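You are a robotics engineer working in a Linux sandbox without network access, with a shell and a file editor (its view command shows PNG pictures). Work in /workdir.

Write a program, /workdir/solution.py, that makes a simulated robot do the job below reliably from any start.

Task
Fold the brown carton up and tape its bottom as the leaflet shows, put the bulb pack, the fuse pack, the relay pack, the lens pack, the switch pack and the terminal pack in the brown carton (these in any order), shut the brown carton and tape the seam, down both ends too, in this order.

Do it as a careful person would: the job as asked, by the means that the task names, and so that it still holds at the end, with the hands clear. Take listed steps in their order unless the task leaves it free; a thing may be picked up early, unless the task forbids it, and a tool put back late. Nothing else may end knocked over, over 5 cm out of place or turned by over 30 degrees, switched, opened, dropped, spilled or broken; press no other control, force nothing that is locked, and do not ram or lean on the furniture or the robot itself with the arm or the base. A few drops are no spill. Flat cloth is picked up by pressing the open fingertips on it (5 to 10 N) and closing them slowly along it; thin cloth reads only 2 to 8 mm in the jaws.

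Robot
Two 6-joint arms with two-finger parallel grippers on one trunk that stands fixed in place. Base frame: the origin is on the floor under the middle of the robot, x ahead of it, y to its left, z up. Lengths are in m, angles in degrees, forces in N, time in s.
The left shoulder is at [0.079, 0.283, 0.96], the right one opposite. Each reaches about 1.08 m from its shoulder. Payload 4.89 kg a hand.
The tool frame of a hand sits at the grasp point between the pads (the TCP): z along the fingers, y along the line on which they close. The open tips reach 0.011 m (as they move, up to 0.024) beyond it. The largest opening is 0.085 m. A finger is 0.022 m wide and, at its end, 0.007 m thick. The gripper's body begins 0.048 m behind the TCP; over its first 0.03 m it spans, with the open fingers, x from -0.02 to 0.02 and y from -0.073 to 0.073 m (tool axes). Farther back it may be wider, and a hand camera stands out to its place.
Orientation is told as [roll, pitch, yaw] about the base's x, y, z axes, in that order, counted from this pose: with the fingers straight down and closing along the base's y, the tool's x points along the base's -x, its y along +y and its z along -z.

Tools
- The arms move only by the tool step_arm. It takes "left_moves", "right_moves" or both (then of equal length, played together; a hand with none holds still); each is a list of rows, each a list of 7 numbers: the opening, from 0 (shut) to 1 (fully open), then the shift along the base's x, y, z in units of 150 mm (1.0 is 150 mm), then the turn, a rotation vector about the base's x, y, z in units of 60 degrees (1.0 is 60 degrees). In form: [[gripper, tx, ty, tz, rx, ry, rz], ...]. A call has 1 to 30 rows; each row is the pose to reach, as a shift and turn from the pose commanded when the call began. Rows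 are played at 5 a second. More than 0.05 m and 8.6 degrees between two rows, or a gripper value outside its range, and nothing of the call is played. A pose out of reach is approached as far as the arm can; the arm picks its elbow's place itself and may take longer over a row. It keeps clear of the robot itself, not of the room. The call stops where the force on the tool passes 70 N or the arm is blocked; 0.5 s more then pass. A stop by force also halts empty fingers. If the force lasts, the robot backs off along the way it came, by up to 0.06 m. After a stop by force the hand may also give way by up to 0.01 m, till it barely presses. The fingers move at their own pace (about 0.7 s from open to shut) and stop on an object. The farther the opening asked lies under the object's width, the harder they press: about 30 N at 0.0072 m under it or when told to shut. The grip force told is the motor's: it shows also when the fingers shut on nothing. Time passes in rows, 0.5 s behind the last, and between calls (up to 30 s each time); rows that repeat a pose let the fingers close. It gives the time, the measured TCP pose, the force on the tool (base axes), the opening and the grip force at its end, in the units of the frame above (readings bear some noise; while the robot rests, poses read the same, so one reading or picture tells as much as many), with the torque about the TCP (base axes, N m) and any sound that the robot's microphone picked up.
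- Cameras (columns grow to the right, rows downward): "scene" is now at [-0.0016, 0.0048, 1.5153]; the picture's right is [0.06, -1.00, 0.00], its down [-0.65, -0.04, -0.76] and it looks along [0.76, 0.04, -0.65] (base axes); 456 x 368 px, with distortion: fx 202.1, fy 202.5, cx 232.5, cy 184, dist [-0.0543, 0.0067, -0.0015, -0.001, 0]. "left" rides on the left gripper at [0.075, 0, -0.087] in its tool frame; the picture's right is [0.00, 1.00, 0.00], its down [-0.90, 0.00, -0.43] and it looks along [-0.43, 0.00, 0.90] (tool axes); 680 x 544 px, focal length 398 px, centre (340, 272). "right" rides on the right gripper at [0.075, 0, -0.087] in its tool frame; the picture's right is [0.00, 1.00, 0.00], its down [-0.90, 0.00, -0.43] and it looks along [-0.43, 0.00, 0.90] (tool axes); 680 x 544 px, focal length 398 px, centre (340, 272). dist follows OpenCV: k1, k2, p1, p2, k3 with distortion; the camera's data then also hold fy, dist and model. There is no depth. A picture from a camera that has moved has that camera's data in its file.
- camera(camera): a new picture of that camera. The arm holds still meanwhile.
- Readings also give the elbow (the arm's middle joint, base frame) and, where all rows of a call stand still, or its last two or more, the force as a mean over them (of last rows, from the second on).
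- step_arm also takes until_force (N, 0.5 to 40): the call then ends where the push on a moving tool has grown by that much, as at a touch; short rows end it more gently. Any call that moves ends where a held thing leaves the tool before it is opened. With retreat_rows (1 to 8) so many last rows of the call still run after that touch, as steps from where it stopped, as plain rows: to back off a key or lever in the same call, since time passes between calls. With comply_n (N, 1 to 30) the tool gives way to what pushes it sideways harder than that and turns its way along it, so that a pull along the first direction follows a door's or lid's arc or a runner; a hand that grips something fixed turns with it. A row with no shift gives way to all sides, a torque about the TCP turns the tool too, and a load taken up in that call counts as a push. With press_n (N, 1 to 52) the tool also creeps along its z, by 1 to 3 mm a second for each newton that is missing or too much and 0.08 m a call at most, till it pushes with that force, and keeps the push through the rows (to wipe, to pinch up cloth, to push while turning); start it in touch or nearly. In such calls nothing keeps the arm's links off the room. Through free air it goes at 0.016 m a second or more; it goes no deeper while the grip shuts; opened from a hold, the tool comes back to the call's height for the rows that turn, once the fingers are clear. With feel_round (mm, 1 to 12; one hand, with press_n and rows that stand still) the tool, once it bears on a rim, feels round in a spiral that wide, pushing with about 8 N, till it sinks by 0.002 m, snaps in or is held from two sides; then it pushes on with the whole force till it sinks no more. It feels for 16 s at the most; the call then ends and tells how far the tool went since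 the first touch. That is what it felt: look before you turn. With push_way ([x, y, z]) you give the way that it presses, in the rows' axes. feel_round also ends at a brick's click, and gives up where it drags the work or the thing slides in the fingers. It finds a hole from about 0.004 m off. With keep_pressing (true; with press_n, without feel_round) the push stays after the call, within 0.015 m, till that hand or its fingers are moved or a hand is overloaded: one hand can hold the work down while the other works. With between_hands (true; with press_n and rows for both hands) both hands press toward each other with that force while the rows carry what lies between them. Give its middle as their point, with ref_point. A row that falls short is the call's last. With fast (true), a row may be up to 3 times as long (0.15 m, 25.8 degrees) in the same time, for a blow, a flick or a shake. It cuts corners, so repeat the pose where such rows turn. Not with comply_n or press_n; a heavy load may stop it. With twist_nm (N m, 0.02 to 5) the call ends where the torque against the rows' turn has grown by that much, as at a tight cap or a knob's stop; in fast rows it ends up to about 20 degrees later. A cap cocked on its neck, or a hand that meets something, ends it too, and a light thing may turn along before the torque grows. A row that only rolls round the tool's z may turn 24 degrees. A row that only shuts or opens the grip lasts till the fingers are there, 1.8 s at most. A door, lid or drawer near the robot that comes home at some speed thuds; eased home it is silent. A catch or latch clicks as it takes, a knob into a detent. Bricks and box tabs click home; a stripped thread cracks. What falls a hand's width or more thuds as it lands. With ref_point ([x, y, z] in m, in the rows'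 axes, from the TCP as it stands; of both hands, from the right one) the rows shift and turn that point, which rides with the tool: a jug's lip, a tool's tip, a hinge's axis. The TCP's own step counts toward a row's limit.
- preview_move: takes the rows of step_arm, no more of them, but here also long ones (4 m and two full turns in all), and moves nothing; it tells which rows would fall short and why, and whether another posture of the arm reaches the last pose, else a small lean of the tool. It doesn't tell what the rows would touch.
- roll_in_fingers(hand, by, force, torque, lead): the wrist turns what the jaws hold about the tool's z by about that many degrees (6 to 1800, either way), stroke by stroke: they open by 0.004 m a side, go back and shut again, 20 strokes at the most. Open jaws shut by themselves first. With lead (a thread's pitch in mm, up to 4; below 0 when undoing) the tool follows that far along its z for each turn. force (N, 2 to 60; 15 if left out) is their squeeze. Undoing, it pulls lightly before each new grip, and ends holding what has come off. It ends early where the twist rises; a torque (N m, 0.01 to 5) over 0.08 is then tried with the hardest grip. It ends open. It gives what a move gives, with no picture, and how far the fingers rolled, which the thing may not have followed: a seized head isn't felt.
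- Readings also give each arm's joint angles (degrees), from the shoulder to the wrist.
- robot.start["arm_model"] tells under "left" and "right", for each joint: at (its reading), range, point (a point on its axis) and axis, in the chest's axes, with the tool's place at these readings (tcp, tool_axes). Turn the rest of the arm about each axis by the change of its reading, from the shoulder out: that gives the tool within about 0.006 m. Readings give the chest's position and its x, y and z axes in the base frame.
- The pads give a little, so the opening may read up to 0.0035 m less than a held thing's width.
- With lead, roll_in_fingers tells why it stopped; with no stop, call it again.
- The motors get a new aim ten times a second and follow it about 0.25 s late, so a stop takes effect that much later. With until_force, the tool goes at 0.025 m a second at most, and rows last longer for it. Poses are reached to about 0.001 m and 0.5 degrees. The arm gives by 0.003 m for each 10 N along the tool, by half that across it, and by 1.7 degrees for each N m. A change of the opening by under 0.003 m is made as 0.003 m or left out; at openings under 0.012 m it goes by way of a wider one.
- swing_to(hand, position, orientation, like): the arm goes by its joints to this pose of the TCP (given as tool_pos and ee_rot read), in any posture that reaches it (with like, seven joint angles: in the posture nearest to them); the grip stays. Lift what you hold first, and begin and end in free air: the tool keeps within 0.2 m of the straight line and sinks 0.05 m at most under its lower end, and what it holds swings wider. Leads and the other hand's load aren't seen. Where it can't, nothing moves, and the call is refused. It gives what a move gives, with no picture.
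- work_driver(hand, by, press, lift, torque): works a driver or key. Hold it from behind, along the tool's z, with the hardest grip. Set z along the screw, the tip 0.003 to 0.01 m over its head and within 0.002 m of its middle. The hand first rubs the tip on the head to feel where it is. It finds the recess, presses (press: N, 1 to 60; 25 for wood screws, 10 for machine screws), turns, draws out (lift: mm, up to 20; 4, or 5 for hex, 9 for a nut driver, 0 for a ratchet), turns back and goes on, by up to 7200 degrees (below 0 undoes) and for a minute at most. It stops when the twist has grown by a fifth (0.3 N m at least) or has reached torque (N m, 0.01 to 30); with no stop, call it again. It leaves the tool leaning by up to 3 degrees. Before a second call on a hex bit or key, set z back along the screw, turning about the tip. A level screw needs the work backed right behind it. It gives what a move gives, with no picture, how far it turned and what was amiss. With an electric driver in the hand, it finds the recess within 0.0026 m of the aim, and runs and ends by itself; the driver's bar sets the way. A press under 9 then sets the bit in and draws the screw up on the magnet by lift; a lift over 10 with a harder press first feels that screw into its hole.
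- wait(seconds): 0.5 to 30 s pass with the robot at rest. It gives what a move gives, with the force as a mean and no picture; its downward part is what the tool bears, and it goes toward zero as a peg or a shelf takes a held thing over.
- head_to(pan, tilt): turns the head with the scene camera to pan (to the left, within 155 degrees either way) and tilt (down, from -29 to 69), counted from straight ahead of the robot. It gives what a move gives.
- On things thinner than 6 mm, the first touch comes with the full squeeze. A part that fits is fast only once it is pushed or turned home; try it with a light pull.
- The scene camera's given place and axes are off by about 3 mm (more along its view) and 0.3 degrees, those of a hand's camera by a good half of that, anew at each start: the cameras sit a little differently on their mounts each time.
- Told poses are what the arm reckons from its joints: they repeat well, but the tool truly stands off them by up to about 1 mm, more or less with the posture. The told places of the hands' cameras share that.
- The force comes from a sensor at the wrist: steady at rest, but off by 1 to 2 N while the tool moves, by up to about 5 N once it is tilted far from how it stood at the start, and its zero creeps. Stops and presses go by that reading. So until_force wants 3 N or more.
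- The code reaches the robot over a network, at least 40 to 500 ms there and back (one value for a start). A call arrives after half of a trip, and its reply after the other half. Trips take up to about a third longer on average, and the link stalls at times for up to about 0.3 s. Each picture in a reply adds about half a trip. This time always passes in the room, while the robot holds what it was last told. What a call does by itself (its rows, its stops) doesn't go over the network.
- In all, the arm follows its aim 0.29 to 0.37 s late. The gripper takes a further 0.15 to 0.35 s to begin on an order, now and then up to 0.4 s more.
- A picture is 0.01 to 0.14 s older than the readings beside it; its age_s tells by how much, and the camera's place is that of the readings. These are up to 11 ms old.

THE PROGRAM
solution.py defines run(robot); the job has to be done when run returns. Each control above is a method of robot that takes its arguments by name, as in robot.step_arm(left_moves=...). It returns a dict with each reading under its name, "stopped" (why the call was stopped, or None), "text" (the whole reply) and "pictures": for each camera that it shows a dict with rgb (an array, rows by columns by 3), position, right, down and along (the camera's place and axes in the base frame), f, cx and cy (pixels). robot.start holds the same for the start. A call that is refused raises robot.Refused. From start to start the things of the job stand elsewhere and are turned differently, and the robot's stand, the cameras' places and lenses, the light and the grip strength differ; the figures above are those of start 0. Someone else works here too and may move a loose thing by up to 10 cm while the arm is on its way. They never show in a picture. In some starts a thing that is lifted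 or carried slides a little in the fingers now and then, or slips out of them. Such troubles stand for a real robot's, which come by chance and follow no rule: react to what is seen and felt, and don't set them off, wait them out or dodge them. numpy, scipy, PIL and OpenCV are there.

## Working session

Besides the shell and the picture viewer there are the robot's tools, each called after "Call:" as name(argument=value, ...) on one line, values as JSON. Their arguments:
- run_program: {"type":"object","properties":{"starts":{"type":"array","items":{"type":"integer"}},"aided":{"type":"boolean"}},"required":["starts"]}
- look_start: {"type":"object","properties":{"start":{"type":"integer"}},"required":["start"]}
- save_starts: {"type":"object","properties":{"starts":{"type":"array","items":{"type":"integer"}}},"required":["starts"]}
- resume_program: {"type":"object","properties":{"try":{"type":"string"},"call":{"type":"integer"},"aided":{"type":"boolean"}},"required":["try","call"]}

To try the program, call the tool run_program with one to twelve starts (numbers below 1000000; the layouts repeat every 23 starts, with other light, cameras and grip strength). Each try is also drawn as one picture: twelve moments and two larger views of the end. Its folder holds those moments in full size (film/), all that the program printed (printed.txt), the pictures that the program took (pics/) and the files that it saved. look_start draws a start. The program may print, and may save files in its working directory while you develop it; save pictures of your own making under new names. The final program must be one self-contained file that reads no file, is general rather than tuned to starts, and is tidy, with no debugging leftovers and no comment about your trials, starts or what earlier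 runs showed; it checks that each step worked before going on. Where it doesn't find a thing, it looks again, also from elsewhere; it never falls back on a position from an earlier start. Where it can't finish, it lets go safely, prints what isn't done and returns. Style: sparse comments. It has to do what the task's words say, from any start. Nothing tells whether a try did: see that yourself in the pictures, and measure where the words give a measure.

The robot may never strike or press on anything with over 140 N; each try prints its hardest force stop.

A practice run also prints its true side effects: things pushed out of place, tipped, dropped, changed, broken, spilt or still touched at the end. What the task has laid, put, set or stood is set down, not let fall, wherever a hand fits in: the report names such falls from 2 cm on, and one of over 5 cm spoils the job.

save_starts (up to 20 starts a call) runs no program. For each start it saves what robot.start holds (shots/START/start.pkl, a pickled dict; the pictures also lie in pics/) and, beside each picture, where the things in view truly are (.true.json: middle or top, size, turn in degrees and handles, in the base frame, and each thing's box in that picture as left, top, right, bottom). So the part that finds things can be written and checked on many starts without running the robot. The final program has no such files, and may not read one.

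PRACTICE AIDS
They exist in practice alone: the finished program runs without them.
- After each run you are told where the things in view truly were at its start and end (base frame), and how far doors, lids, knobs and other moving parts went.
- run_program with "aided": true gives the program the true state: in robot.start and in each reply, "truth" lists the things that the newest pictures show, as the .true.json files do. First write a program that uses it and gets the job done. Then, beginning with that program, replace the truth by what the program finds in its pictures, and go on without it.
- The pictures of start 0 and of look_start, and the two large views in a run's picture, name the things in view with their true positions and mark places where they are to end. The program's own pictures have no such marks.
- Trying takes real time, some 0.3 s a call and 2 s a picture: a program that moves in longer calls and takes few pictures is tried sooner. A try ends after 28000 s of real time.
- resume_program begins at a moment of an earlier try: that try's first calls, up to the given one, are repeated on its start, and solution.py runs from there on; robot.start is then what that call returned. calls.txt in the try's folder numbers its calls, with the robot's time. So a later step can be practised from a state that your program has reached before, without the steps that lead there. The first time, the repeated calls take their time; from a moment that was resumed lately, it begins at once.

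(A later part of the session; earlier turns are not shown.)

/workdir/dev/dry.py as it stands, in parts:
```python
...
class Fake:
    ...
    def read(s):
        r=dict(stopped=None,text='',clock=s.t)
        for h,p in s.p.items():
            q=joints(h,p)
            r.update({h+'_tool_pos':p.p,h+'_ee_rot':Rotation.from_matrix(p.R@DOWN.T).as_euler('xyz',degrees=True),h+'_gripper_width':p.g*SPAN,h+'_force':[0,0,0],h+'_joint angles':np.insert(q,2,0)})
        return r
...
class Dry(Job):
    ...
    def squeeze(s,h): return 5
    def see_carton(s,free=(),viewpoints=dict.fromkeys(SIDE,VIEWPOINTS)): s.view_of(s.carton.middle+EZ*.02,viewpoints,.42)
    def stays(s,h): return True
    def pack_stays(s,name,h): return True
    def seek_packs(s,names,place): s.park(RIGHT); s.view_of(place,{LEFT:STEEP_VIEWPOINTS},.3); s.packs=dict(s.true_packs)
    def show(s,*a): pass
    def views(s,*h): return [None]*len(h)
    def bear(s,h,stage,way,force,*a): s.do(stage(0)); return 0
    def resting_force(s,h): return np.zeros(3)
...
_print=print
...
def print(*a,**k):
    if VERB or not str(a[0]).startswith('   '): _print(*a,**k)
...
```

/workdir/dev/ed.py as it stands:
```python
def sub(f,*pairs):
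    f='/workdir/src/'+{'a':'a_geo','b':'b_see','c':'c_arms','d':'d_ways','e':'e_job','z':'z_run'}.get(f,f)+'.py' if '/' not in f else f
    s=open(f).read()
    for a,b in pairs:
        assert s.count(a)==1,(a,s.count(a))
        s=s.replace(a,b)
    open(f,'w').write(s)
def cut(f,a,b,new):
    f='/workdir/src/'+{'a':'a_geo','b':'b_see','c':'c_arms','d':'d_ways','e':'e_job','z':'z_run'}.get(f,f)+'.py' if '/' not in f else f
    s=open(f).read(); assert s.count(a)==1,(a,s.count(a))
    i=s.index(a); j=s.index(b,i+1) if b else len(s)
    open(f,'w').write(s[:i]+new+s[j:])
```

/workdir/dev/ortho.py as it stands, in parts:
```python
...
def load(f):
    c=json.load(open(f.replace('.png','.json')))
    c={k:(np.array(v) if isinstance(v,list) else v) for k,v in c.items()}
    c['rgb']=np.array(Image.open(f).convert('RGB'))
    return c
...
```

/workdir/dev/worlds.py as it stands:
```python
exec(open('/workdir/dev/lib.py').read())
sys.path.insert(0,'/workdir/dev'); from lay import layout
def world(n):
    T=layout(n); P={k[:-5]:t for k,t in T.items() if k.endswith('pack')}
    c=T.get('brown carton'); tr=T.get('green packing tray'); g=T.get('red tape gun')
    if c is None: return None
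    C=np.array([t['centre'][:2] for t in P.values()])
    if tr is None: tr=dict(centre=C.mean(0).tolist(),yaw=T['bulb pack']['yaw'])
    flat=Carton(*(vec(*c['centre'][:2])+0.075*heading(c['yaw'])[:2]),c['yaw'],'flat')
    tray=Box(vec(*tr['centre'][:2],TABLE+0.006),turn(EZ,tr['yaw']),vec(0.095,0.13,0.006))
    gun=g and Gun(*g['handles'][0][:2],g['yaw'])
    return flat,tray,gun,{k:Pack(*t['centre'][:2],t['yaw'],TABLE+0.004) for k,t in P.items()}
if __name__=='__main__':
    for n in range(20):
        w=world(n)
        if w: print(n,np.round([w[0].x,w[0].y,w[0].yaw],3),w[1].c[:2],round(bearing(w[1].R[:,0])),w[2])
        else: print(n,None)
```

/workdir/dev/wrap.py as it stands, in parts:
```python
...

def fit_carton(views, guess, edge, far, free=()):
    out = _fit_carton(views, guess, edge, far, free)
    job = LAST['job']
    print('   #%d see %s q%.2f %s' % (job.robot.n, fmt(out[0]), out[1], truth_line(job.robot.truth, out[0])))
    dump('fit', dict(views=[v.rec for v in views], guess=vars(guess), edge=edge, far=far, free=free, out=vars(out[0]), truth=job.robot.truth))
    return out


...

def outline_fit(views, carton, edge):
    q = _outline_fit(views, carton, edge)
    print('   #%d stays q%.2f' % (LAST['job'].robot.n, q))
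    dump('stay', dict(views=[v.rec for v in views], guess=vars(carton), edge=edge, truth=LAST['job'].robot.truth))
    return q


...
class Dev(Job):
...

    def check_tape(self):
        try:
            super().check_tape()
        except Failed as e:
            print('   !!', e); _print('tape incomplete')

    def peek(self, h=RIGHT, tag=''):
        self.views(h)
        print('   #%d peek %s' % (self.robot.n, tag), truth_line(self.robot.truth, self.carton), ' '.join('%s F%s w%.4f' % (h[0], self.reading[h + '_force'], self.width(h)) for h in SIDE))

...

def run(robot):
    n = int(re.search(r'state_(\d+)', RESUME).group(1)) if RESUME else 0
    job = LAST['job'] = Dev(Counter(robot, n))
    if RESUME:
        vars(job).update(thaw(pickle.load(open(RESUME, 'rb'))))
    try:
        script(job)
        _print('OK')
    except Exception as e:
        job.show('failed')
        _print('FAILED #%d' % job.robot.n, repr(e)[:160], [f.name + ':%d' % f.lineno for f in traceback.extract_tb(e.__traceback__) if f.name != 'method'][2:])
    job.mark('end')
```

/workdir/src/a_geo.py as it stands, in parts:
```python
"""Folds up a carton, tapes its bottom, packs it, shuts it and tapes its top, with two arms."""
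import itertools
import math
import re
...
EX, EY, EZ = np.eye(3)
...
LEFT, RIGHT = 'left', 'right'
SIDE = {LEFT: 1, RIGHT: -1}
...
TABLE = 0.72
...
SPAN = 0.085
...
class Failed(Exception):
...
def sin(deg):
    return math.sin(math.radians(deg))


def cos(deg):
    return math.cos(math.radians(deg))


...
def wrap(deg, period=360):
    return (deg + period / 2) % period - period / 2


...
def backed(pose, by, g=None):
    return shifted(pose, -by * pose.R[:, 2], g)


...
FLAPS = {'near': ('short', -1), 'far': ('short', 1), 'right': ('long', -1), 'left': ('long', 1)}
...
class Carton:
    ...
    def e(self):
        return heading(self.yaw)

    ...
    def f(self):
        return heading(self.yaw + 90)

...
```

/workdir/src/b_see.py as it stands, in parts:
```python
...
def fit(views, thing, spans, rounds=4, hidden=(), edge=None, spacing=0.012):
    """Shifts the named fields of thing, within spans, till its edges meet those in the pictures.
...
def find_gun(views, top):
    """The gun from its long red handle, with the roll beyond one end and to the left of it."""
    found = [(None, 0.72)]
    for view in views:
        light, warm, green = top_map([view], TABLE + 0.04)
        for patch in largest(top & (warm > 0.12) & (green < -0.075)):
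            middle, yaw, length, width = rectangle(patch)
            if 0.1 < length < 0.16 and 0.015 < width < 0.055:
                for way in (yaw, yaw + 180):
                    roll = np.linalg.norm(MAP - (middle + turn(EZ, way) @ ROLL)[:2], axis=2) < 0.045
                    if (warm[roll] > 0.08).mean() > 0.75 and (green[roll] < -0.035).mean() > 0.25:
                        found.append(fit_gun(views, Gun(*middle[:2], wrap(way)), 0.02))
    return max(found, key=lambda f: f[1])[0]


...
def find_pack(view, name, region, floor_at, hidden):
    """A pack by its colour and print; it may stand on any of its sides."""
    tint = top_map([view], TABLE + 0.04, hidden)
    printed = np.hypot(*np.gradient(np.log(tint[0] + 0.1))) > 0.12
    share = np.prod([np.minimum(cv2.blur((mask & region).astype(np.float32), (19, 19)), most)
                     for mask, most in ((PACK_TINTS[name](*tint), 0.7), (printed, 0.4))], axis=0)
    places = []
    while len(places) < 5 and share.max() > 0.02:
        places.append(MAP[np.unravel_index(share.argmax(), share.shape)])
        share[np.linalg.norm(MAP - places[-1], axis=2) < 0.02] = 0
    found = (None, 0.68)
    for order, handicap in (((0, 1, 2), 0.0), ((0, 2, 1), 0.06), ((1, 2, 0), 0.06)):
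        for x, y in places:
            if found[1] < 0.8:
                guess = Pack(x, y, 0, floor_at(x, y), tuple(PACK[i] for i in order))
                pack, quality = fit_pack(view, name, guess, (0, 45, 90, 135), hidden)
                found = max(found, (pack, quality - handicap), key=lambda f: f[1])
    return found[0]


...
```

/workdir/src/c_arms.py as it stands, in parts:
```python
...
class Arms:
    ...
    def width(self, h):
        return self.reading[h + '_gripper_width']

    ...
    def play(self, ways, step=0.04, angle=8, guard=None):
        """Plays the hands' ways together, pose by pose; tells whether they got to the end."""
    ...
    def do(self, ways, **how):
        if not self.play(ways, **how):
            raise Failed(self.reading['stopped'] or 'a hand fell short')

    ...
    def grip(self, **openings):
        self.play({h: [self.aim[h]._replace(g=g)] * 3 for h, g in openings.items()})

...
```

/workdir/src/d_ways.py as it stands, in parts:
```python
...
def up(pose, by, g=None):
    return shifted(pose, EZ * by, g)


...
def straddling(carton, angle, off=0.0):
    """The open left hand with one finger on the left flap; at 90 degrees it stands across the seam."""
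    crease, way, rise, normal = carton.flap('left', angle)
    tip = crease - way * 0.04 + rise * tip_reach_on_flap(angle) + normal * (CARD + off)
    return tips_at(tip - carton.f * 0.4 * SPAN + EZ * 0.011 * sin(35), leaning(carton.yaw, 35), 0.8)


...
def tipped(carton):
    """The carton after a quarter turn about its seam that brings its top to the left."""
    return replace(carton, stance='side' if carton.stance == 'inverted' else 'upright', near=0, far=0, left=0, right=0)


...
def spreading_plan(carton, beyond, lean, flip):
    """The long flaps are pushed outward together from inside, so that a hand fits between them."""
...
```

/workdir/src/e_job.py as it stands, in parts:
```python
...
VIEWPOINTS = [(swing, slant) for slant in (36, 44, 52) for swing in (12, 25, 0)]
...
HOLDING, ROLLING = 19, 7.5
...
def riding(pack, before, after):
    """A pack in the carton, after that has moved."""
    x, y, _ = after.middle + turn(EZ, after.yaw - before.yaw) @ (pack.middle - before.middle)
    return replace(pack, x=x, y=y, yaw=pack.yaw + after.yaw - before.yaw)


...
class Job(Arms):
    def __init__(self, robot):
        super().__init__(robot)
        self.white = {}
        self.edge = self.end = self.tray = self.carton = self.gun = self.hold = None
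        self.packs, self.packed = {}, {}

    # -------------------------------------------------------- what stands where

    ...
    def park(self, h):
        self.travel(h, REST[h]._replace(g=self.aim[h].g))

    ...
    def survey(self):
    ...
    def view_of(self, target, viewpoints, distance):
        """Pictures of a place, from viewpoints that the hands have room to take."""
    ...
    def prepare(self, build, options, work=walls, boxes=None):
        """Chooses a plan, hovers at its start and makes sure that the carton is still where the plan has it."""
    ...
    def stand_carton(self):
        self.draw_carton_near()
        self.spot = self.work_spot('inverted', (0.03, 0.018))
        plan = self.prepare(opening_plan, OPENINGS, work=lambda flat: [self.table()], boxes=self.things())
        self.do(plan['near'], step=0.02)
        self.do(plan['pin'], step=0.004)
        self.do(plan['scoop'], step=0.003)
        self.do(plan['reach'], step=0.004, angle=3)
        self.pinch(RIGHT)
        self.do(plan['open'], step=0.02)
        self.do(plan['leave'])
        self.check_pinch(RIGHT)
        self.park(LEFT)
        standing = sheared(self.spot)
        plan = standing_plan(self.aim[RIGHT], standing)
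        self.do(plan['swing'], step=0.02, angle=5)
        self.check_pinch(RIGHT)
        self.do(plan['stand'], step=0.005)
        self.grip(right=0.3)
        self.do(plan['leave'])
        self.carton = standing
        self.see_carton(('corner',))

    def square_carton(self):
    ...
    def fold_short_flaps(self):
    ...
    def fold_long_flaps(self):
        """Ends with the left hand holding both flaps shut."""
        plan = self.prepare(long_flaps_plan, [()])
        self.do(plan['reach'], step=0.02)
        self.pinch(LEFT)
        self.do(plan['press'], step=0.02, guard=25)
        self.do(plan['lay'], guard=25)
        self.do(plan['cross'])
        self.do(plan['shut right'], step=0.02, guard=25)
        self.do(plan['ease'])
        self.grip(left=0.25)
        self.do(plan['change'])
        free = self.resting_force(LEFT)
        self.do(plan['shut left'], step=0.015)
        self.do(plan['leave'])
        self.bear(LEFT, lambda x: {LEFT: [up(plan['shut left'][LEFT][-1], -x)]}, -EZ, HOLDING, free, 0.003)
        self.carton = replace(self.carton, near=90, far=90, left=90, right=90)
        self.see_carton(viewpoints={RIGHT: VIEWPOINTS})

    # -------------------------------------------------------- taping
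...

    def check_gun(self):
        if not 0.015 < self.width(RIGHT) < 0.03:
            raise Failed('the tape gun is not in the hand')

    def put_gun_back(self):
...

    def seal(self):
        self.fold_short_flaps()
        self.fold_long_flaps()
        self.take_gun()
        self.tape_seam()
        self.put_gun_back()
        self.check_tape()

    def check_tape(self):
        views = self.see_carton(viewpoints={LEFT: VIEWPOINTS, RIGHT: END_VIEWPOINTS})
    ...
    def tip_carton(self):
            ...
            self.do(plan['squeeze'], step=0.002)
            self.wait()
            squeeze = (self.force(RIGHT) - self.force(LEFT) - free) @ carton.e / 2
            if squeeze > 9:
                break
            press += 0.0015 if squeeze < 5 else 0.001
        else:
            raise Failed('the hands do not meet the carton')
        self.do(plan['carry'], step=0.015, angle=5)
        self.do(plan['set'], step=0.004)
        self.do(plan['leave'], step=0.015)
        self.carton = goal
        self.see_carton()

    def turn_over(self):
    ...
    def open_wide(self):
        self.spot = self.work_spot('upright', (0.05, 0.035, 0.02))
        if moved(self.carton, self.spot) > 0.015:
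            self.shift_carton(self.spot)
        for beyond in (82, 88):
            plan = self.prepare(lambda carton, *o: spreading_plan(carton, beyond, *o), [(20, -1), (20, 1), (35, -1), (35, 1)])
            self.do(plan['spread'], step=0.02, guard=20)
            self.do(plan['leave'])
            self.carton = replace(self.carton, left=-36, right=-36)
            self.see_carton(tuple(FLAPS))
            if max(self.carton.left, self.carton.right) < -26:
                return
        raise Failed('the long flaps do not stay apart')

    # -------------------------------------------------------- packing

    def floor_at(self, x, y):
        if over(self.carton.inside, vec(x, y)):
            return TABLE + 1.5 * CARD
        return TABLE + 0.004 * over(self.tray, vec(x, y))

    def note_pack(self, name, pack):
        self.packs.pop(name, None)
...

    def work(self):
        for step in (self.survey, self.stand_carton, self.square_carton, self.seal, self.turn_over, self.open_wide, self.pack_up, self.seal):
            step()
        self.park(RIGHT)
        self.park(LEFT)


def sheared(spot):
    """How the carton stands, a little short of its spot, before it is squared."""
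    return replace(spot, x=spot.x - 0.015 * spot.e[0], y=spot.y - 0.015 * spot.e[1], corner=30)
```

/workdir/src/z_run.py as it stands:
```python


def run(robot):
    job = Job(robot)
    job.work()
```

```bash
cd /workdir; cat > /tmp/p3.py <<'EOF'
exec(open('/workdir/dev/ed.py').read())
sub('b',("def outline_fit(",'''def search_carton(views, guess, edge, free):
    """The carton up to about 0.12 m and 30 degrees from the guess."""
    ring = [replace(guess, x=guess.x + r * cos(a), y=guess.y + r * sin(a), yaw=guess.yaw + d)
            for r, step in ((0.0, 360), (0.045, 60), (0.09, 30)) for a in range(0, 360, step) for d in (-14, 14)]
    rough = sorted((fit(views, g, dict(x=0.03, y=0.03, yaw=16), 2, edge=edge, spacing=0.03) for g in ring), key=quality_of)
    return max((fit_carton(views, carton, edge, 0.015, free) for carton, _ in rough[-3:]), key=quality_of)


def outline_fit('''),
("def fit_carton(",'''def quality_of(found):
    return found[1]


def fit_carton('''),
("return max(found, key=lambda f: f[1])[0]","return max(found, key=quality_of)[0]"),
("(pack, quality - handicap), key=lambda f: f[1])","(pack, quality - handicap), key=quality_of)"))
cut('e',"    def see_carton(","    def stays(",'''    def see_carton(self, free=(), viewpoints=dict.fromkeys(SIDE, VIEWPOINTS), others=()):
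        """Measures the carton's place and the angles named in free; searches round, also for the other guesses, if it is not there."""
        guess = self.carton
        for distance in (0.42, 0.52):
            views = self.view_of(guess.middle + EZ * 0.02, viewpoints, distance)
            found = fit_carton(views, guess, self.edge, 0.02, free)
            if found[1] < 0.65:
                found = max(found, *(search_carton(views, g, self.edge, free) for g in (guess, *others)), key=quality_of)
            if found[1] > 0.55:
                self.carton = found[0]
                self.packed = {name: riding(pack, guess, self.carton) for name, pack in self.packed.items()}
                return views
        raise Failed('the carton was not found')

''')
sub('e',("self.packs, self.packed = {}, {}\n","self.packs, self.packed = {}, {}\n        self.bearers = ()\n"),
("""        self.do(plan['swing'], step=0.02, angle=5)
""","""        self.bearers = RIGHT,
        self.do(plan['swing'], step=0.02, angle=5)
"""),
("""        self.grip(right=0.3)
""","""        self.bearers = ()
        self.grip(right=0.3)
"""),
("""        self.do(plan['carry'], step=0.015, angle=5)
        self.do(plan['set'], step=0.004)
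        self.do(plan['leave'], step=0.015)
        self.carton = goal
        self.see_carton()
""","""        self.bearers = LEFT, RIGHT
        self.do(plan['carry'], step=0.015, angle=5)
        self.do(plan['set'], step=0.004)
        self.bearers = ()
        self.do(plan['leave'], step=0.015)
        self.carton = goal
        self.see_carton(others=[carton])
"""),
("""        if not 0.015 < self.width(RIGHT) < 0.03:
""","""        if not self.holds_gun():
"""),
("""    def check_gun(self):""","""    def holds_gun(self):
        return 0.015 < self.width(RIGHT) < 0.03

    def check_gun(self):"""),
("""    def seal(self):
        self.fold_short_flaps()
        self.fold_long_flaps()
""","""    def seal(self):
        if min(self.carton.left, self.carton.right) > 80:
            self.hold_shut()
        else:
            if max(self.carton.left, self.carton.right) > 12:
                self.spread_flaps(60)
            self.fold_short_flaps()
            self.fold_long_flaps()
"""),
("""        self.bear(LEFT, lambda x: {LEFT: [up(plan['shut left'][LEFT][-1], -x)]}, -EZ, HOLDING, free, 0.003)
        self.carton = replace(self.carton, near=90, far=90, left=90, right=90)
        self.see_carton(viewpoints={RIGHT: VIEWPOINTS})
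""","""        self.press_on_seam(free)

    def hold_shut(self):
        plan = self.prepare(lambda carton: {'hover': {LEFT: [straddling(carton, 90, 0.04)]}, 'reach': {LEFT: [straddling(carton, 90)]}}, [()])
        free = self.resting_force(LEFT)
        self.do(plan['reach'], step=0.01)
        self.press_on_seam(free)

    def press_on_seam(self, free):
        self.bear(LEFT, lambda x: {LEFT: [straddling(self.carton, 90, -x)]}, -EZ, HOLDING, free, 0.012)
        self.carton = replace(self.carton, near=90, far=90, left=90, right=90)
        self.see_carton(viewpoints={RIGHT: VIEWPOINTS})
"""))
cut('e',"        for beyond in (82, 88):","    # -------------------------------------------------------- packing",'''        for beyond in (82, 88, 88):
            self.spread_flaps(beyond)
            if max(self.carton.left, self.carton.right) < -26:
                return
        raise Failed('the long flaps do not stay apart')

    def spread_flaps(self, beyond):
        plan = self.prepare(lambda carton, *o: spreading_plan(carton, beyond, *o), [(20, -1), (20, 1), (35, -1), (35, 1)])
        self.do(plan['spread'], step=0.02, guard=20)
        self.do(plan['leave'])
        self.carton = replace(self.carton, left=46 - beyond, right=46 - beyond)
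        self.see_carton(tuple(FLAPS))

''')
cut('e',"    def work(self):","def sheared(",'''    def let_go(self):
        """Sets down what is held and takes the hands up."""
        if self.hold and self.holds_gun():
            self.play({RIGHT: [up(self.aim[RIGHT], 0.1)]}, step=0.015)
            self.put_gun_back()
        bearers = self.bearers or [h for h in SIDE if self.load[h] is not None and not self.hold]
        if bearers:
            depth = min(self.aim[h].p[2] for h in bearers) - TABLE - 0.03
            self.play({h: [up(self.aim[h], -depth)] for h in bearers}, step=0.01, guard=6)
        self.hold, self.bearers, self.load = None, (), dict.fromkeys(SIDE)
        self.grip(**{h: min(1.0, self.width(h) / SPAN + 0.15) for h in SIDE})
        for h in SIDE:
            if self.aim[h].p[2] < TABLE + 0.26:
                pose = backed(self.aim[h], 0.04)
                self.play({h: [pose, up(pose, max(0.0, TABLE + 0.26 - pose.p[2]))]}, step=0.02, guard=25)

    def look_again(self):
        """Finds out how the carton has been left."""
        carton = self.carton
        if carton and carton.stance in ('flat', 'side'):
            self.see_carton(others=[tipped(carton)] if carton.stance == 'side' else [])
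        elif carton:
            self.see_carton(('corner', *FLAPS), others=[replace(carton, near=a, far=a, left=b, right=b) for a, b in ((60, 0), (60, 45), (90, 90))])

    def fold_up(self):
        if not self.carton:
            self.survey()
        if self.carton.stance == 'flat':
            self.stand_carton()
        self.square_carton()

    def withdraw(self):
        self.park(RIGHT)
        self.park(LEFT)

    def work(self):
        """Takes the steps in turn, each up to four times; returns those that are not done and the reason."""
        steps = [('fold the carton up', self.fold_up), ('tape its bottom', self.seal), ('turn it over', self.turn_over),
                 ('open it wide', self.open_wide), ('put the packs in', self.pack_up), ('shut it and tape the seam', self.seal),
                 ('take the hands away', self.withdraw)]
        failures = []
        while steps and len(failures) < 4:
            try:
                if failures:
                    self.let_go()
                    self.look_again()
                steps[0][1]()
                steps, failures = steps[1:], []
            except (Failed, self.robot.Refused) as failure:
                self.report(failure)
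                failures.append(str(failure))
        return [name for name, _ in steps], failures

    def report(self, failure):
        pass


''')
open('/workdir/src/z_run.py','w').write('''

def run(robot):
    job = Job(robot)
    undone, reasons = job.work()
    if undone:
        for ending in (job.let_go, job.withdraw):
            with contextlib.suppress(Failed, robot.Refused):
                ending()
        print('Not done: %s (%s).' % (', '.join(undone), reasons[0]))
''')
sub('a',("import itertools\n","import contextlib\nimport itertools\n"))
cut('/workdir/dev/wrap.py',"    def check_tape(self):","    def peek(self",'''    def report(self, e):
        line = '!! #%d %s %s' % (self.robot.n, repr(e)[:110], [f.name + ':%d' % f.lineno for f in traceback.extract_tb(e.__traceback__) if f.name != 'method'][1:])
        print(line); _print(line)

    def work(self):
        undone, why = super().work()
        if undone: raise Failed(undone[0])

''')
open('/workdir/dev/trace.txt','w').write('stand_carton square_carton fold_short_flaps fold_long_flaps take_gun tape_seam put_gun_back tip_carton open_wide pack_up move_pack let_go')
open('/workdir/dev/odd.py','w').write('''import sys,glob,re
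# odd.py run : the remarkable lines of each start's log
for d in sorted(glob.glob('/workdir/runs/%s*'%sys.argv[1])):
    L=open(d+'/log.txt').read().split('\\n'); print('--',d.split('/')[-1],L[-2][:22]); step=''
    for i,l in enumerate(L):
        if l.startswith('=='): step=l.split()[3][:9]
        q=re.search(r' q(\\d\\.\\d+)',l); e=re.search(r'err e(\\S+) f(\\S+)',l); pe=re.search(r'err (-?[\\d.]+) (\\S+) z',l)
        bad=l.startswith('!!') or 'None' in l and '==' not in l or ('stopped' in l and 'left the tool' not in l) or 'thud' in l or 'out of reach' in l or "missing ['" in l
        bad=bad or (q and float(q[1])<(0.33 if 'stays' in l else 0.62)) or (e and max(abs(float(e[1])),abs(float(e[2])))>6) or (pe and max(abs(float(pe[1])),abs(float(pe[2])))>6)
        bad=bad or ('left the tool' in l and step not in ('stand_car','tape_seam')) or (l.startswith('   tape') and l.count('1.0')<3)
        if bad: print('  ',step,re.sub(r'; the commanded.*| [a-z]{2,3}=-?\\d+','',l.strip())[:150])
''')
EOF
python3 /tmp/p3.py; sed -i 's/def see_carton(s,free=(),viewpoints=dict.fromkeys(SIDE,VIEWPOINTS))/def see_carton(s,free=(),viewpoints=dict.fromkeys(SIDE,VIEWPOINTS),others=())/' dev/dry.py; dev/build work; timeout 500 python3 dev/dry.py stand_carton,square_carton,seal,turn_over,open_wide,pack_up,seal,seal,withdraw 5,2; python3 dev/odd.py 041 | head -20
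```

```text
2083 lines
5 FAIL squa(0.10 -0.18 -48) seal(0.10 -0.18 -48) Failed('the hands do not meet the carton') ['turn_over:458', 'tip_carton:447']
2 FAIL squa(0.08 -0.25 -42) seal(0.08 -0.25 -42) Failed('the hands do not meet the carton') ['turn_over:458', 'tip_carton:447']
-- 041_start1 == #353 t922 end upr(0
   move_pack #301 stopped in row 10 (right hand): the force on the tool changed by as much as was asked
   move_pack #337 switch q0.00 None
   move_pack #341 seek switch None
   move_pack #345 seek switch None
   move_pack #349 seek switch None
   move_pack #353 seek switch None
-- 041_start3 == #456 t1211 end upr(
   fold_long #98 see inv(0.7033 -0.1545 -45.6 c90 n90 f90 r90 l90) q0.88 err e-0.2 f6.2 yaw-1.6
   tip_carto #182 stopped in row 3 (right hand): the held thing left the tool
   move_pack #342 switch q0.73 err 12.0 11.8 z-0.4 yaw1
-- 041_start4 == #388 t921 end upr(0
   fold_long #93 stopped in row 1 (left hand): the held thing left the tool
   move_pack #280 bulb q0.83 err -15.1 7.7 z0.0 yaw-89
   move_pack #288 bulb q0.82 err -14.9 8.0 z0.0 yaw-90
   move_pack #296 bulb q0.82 err -14.9 7.7 z0.0 yaw-89
   move_pack #304 bulb q0.82 err -15.0 7.8 z0.0 yaw-89
   move_pack #312 bulb q0.82 err -14.9 7.6 z0.0 yaw-89
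   move_pack #320 bulb q0.82 err -14.9 7.5 z0.0 yaw-89
   move_pack #328 bulb q0.81 err -14.5 7.7 z0.0 yaw-89
```

```bash
cd /workdir; sed -i 's/^    def show(s,\*a): pass/    def tip_carton(s): s.k=0; Job.tip_carton(s)/' dev/dry.py; timeout 550 python3 dev/dry.py stand_carton,square_carton,seal,turn_over,open_wide,pack_up,seal,seal,withdraw 5,2
```

```text
5 ok pack(0.10 -0.20 -48) seal(0.10 -0.20 -48) seal(0.10 -0.20 -48) with(0.10 -0.20 -48) t881 calls 299 cpu 5
2 ok pack(0.10 -0.28 -48) seal(0.10 -0.28 -48) seal(0.10 -0.28 -48) with(0.10 -0.28 -48) t992 calls 336 cpu 8
```

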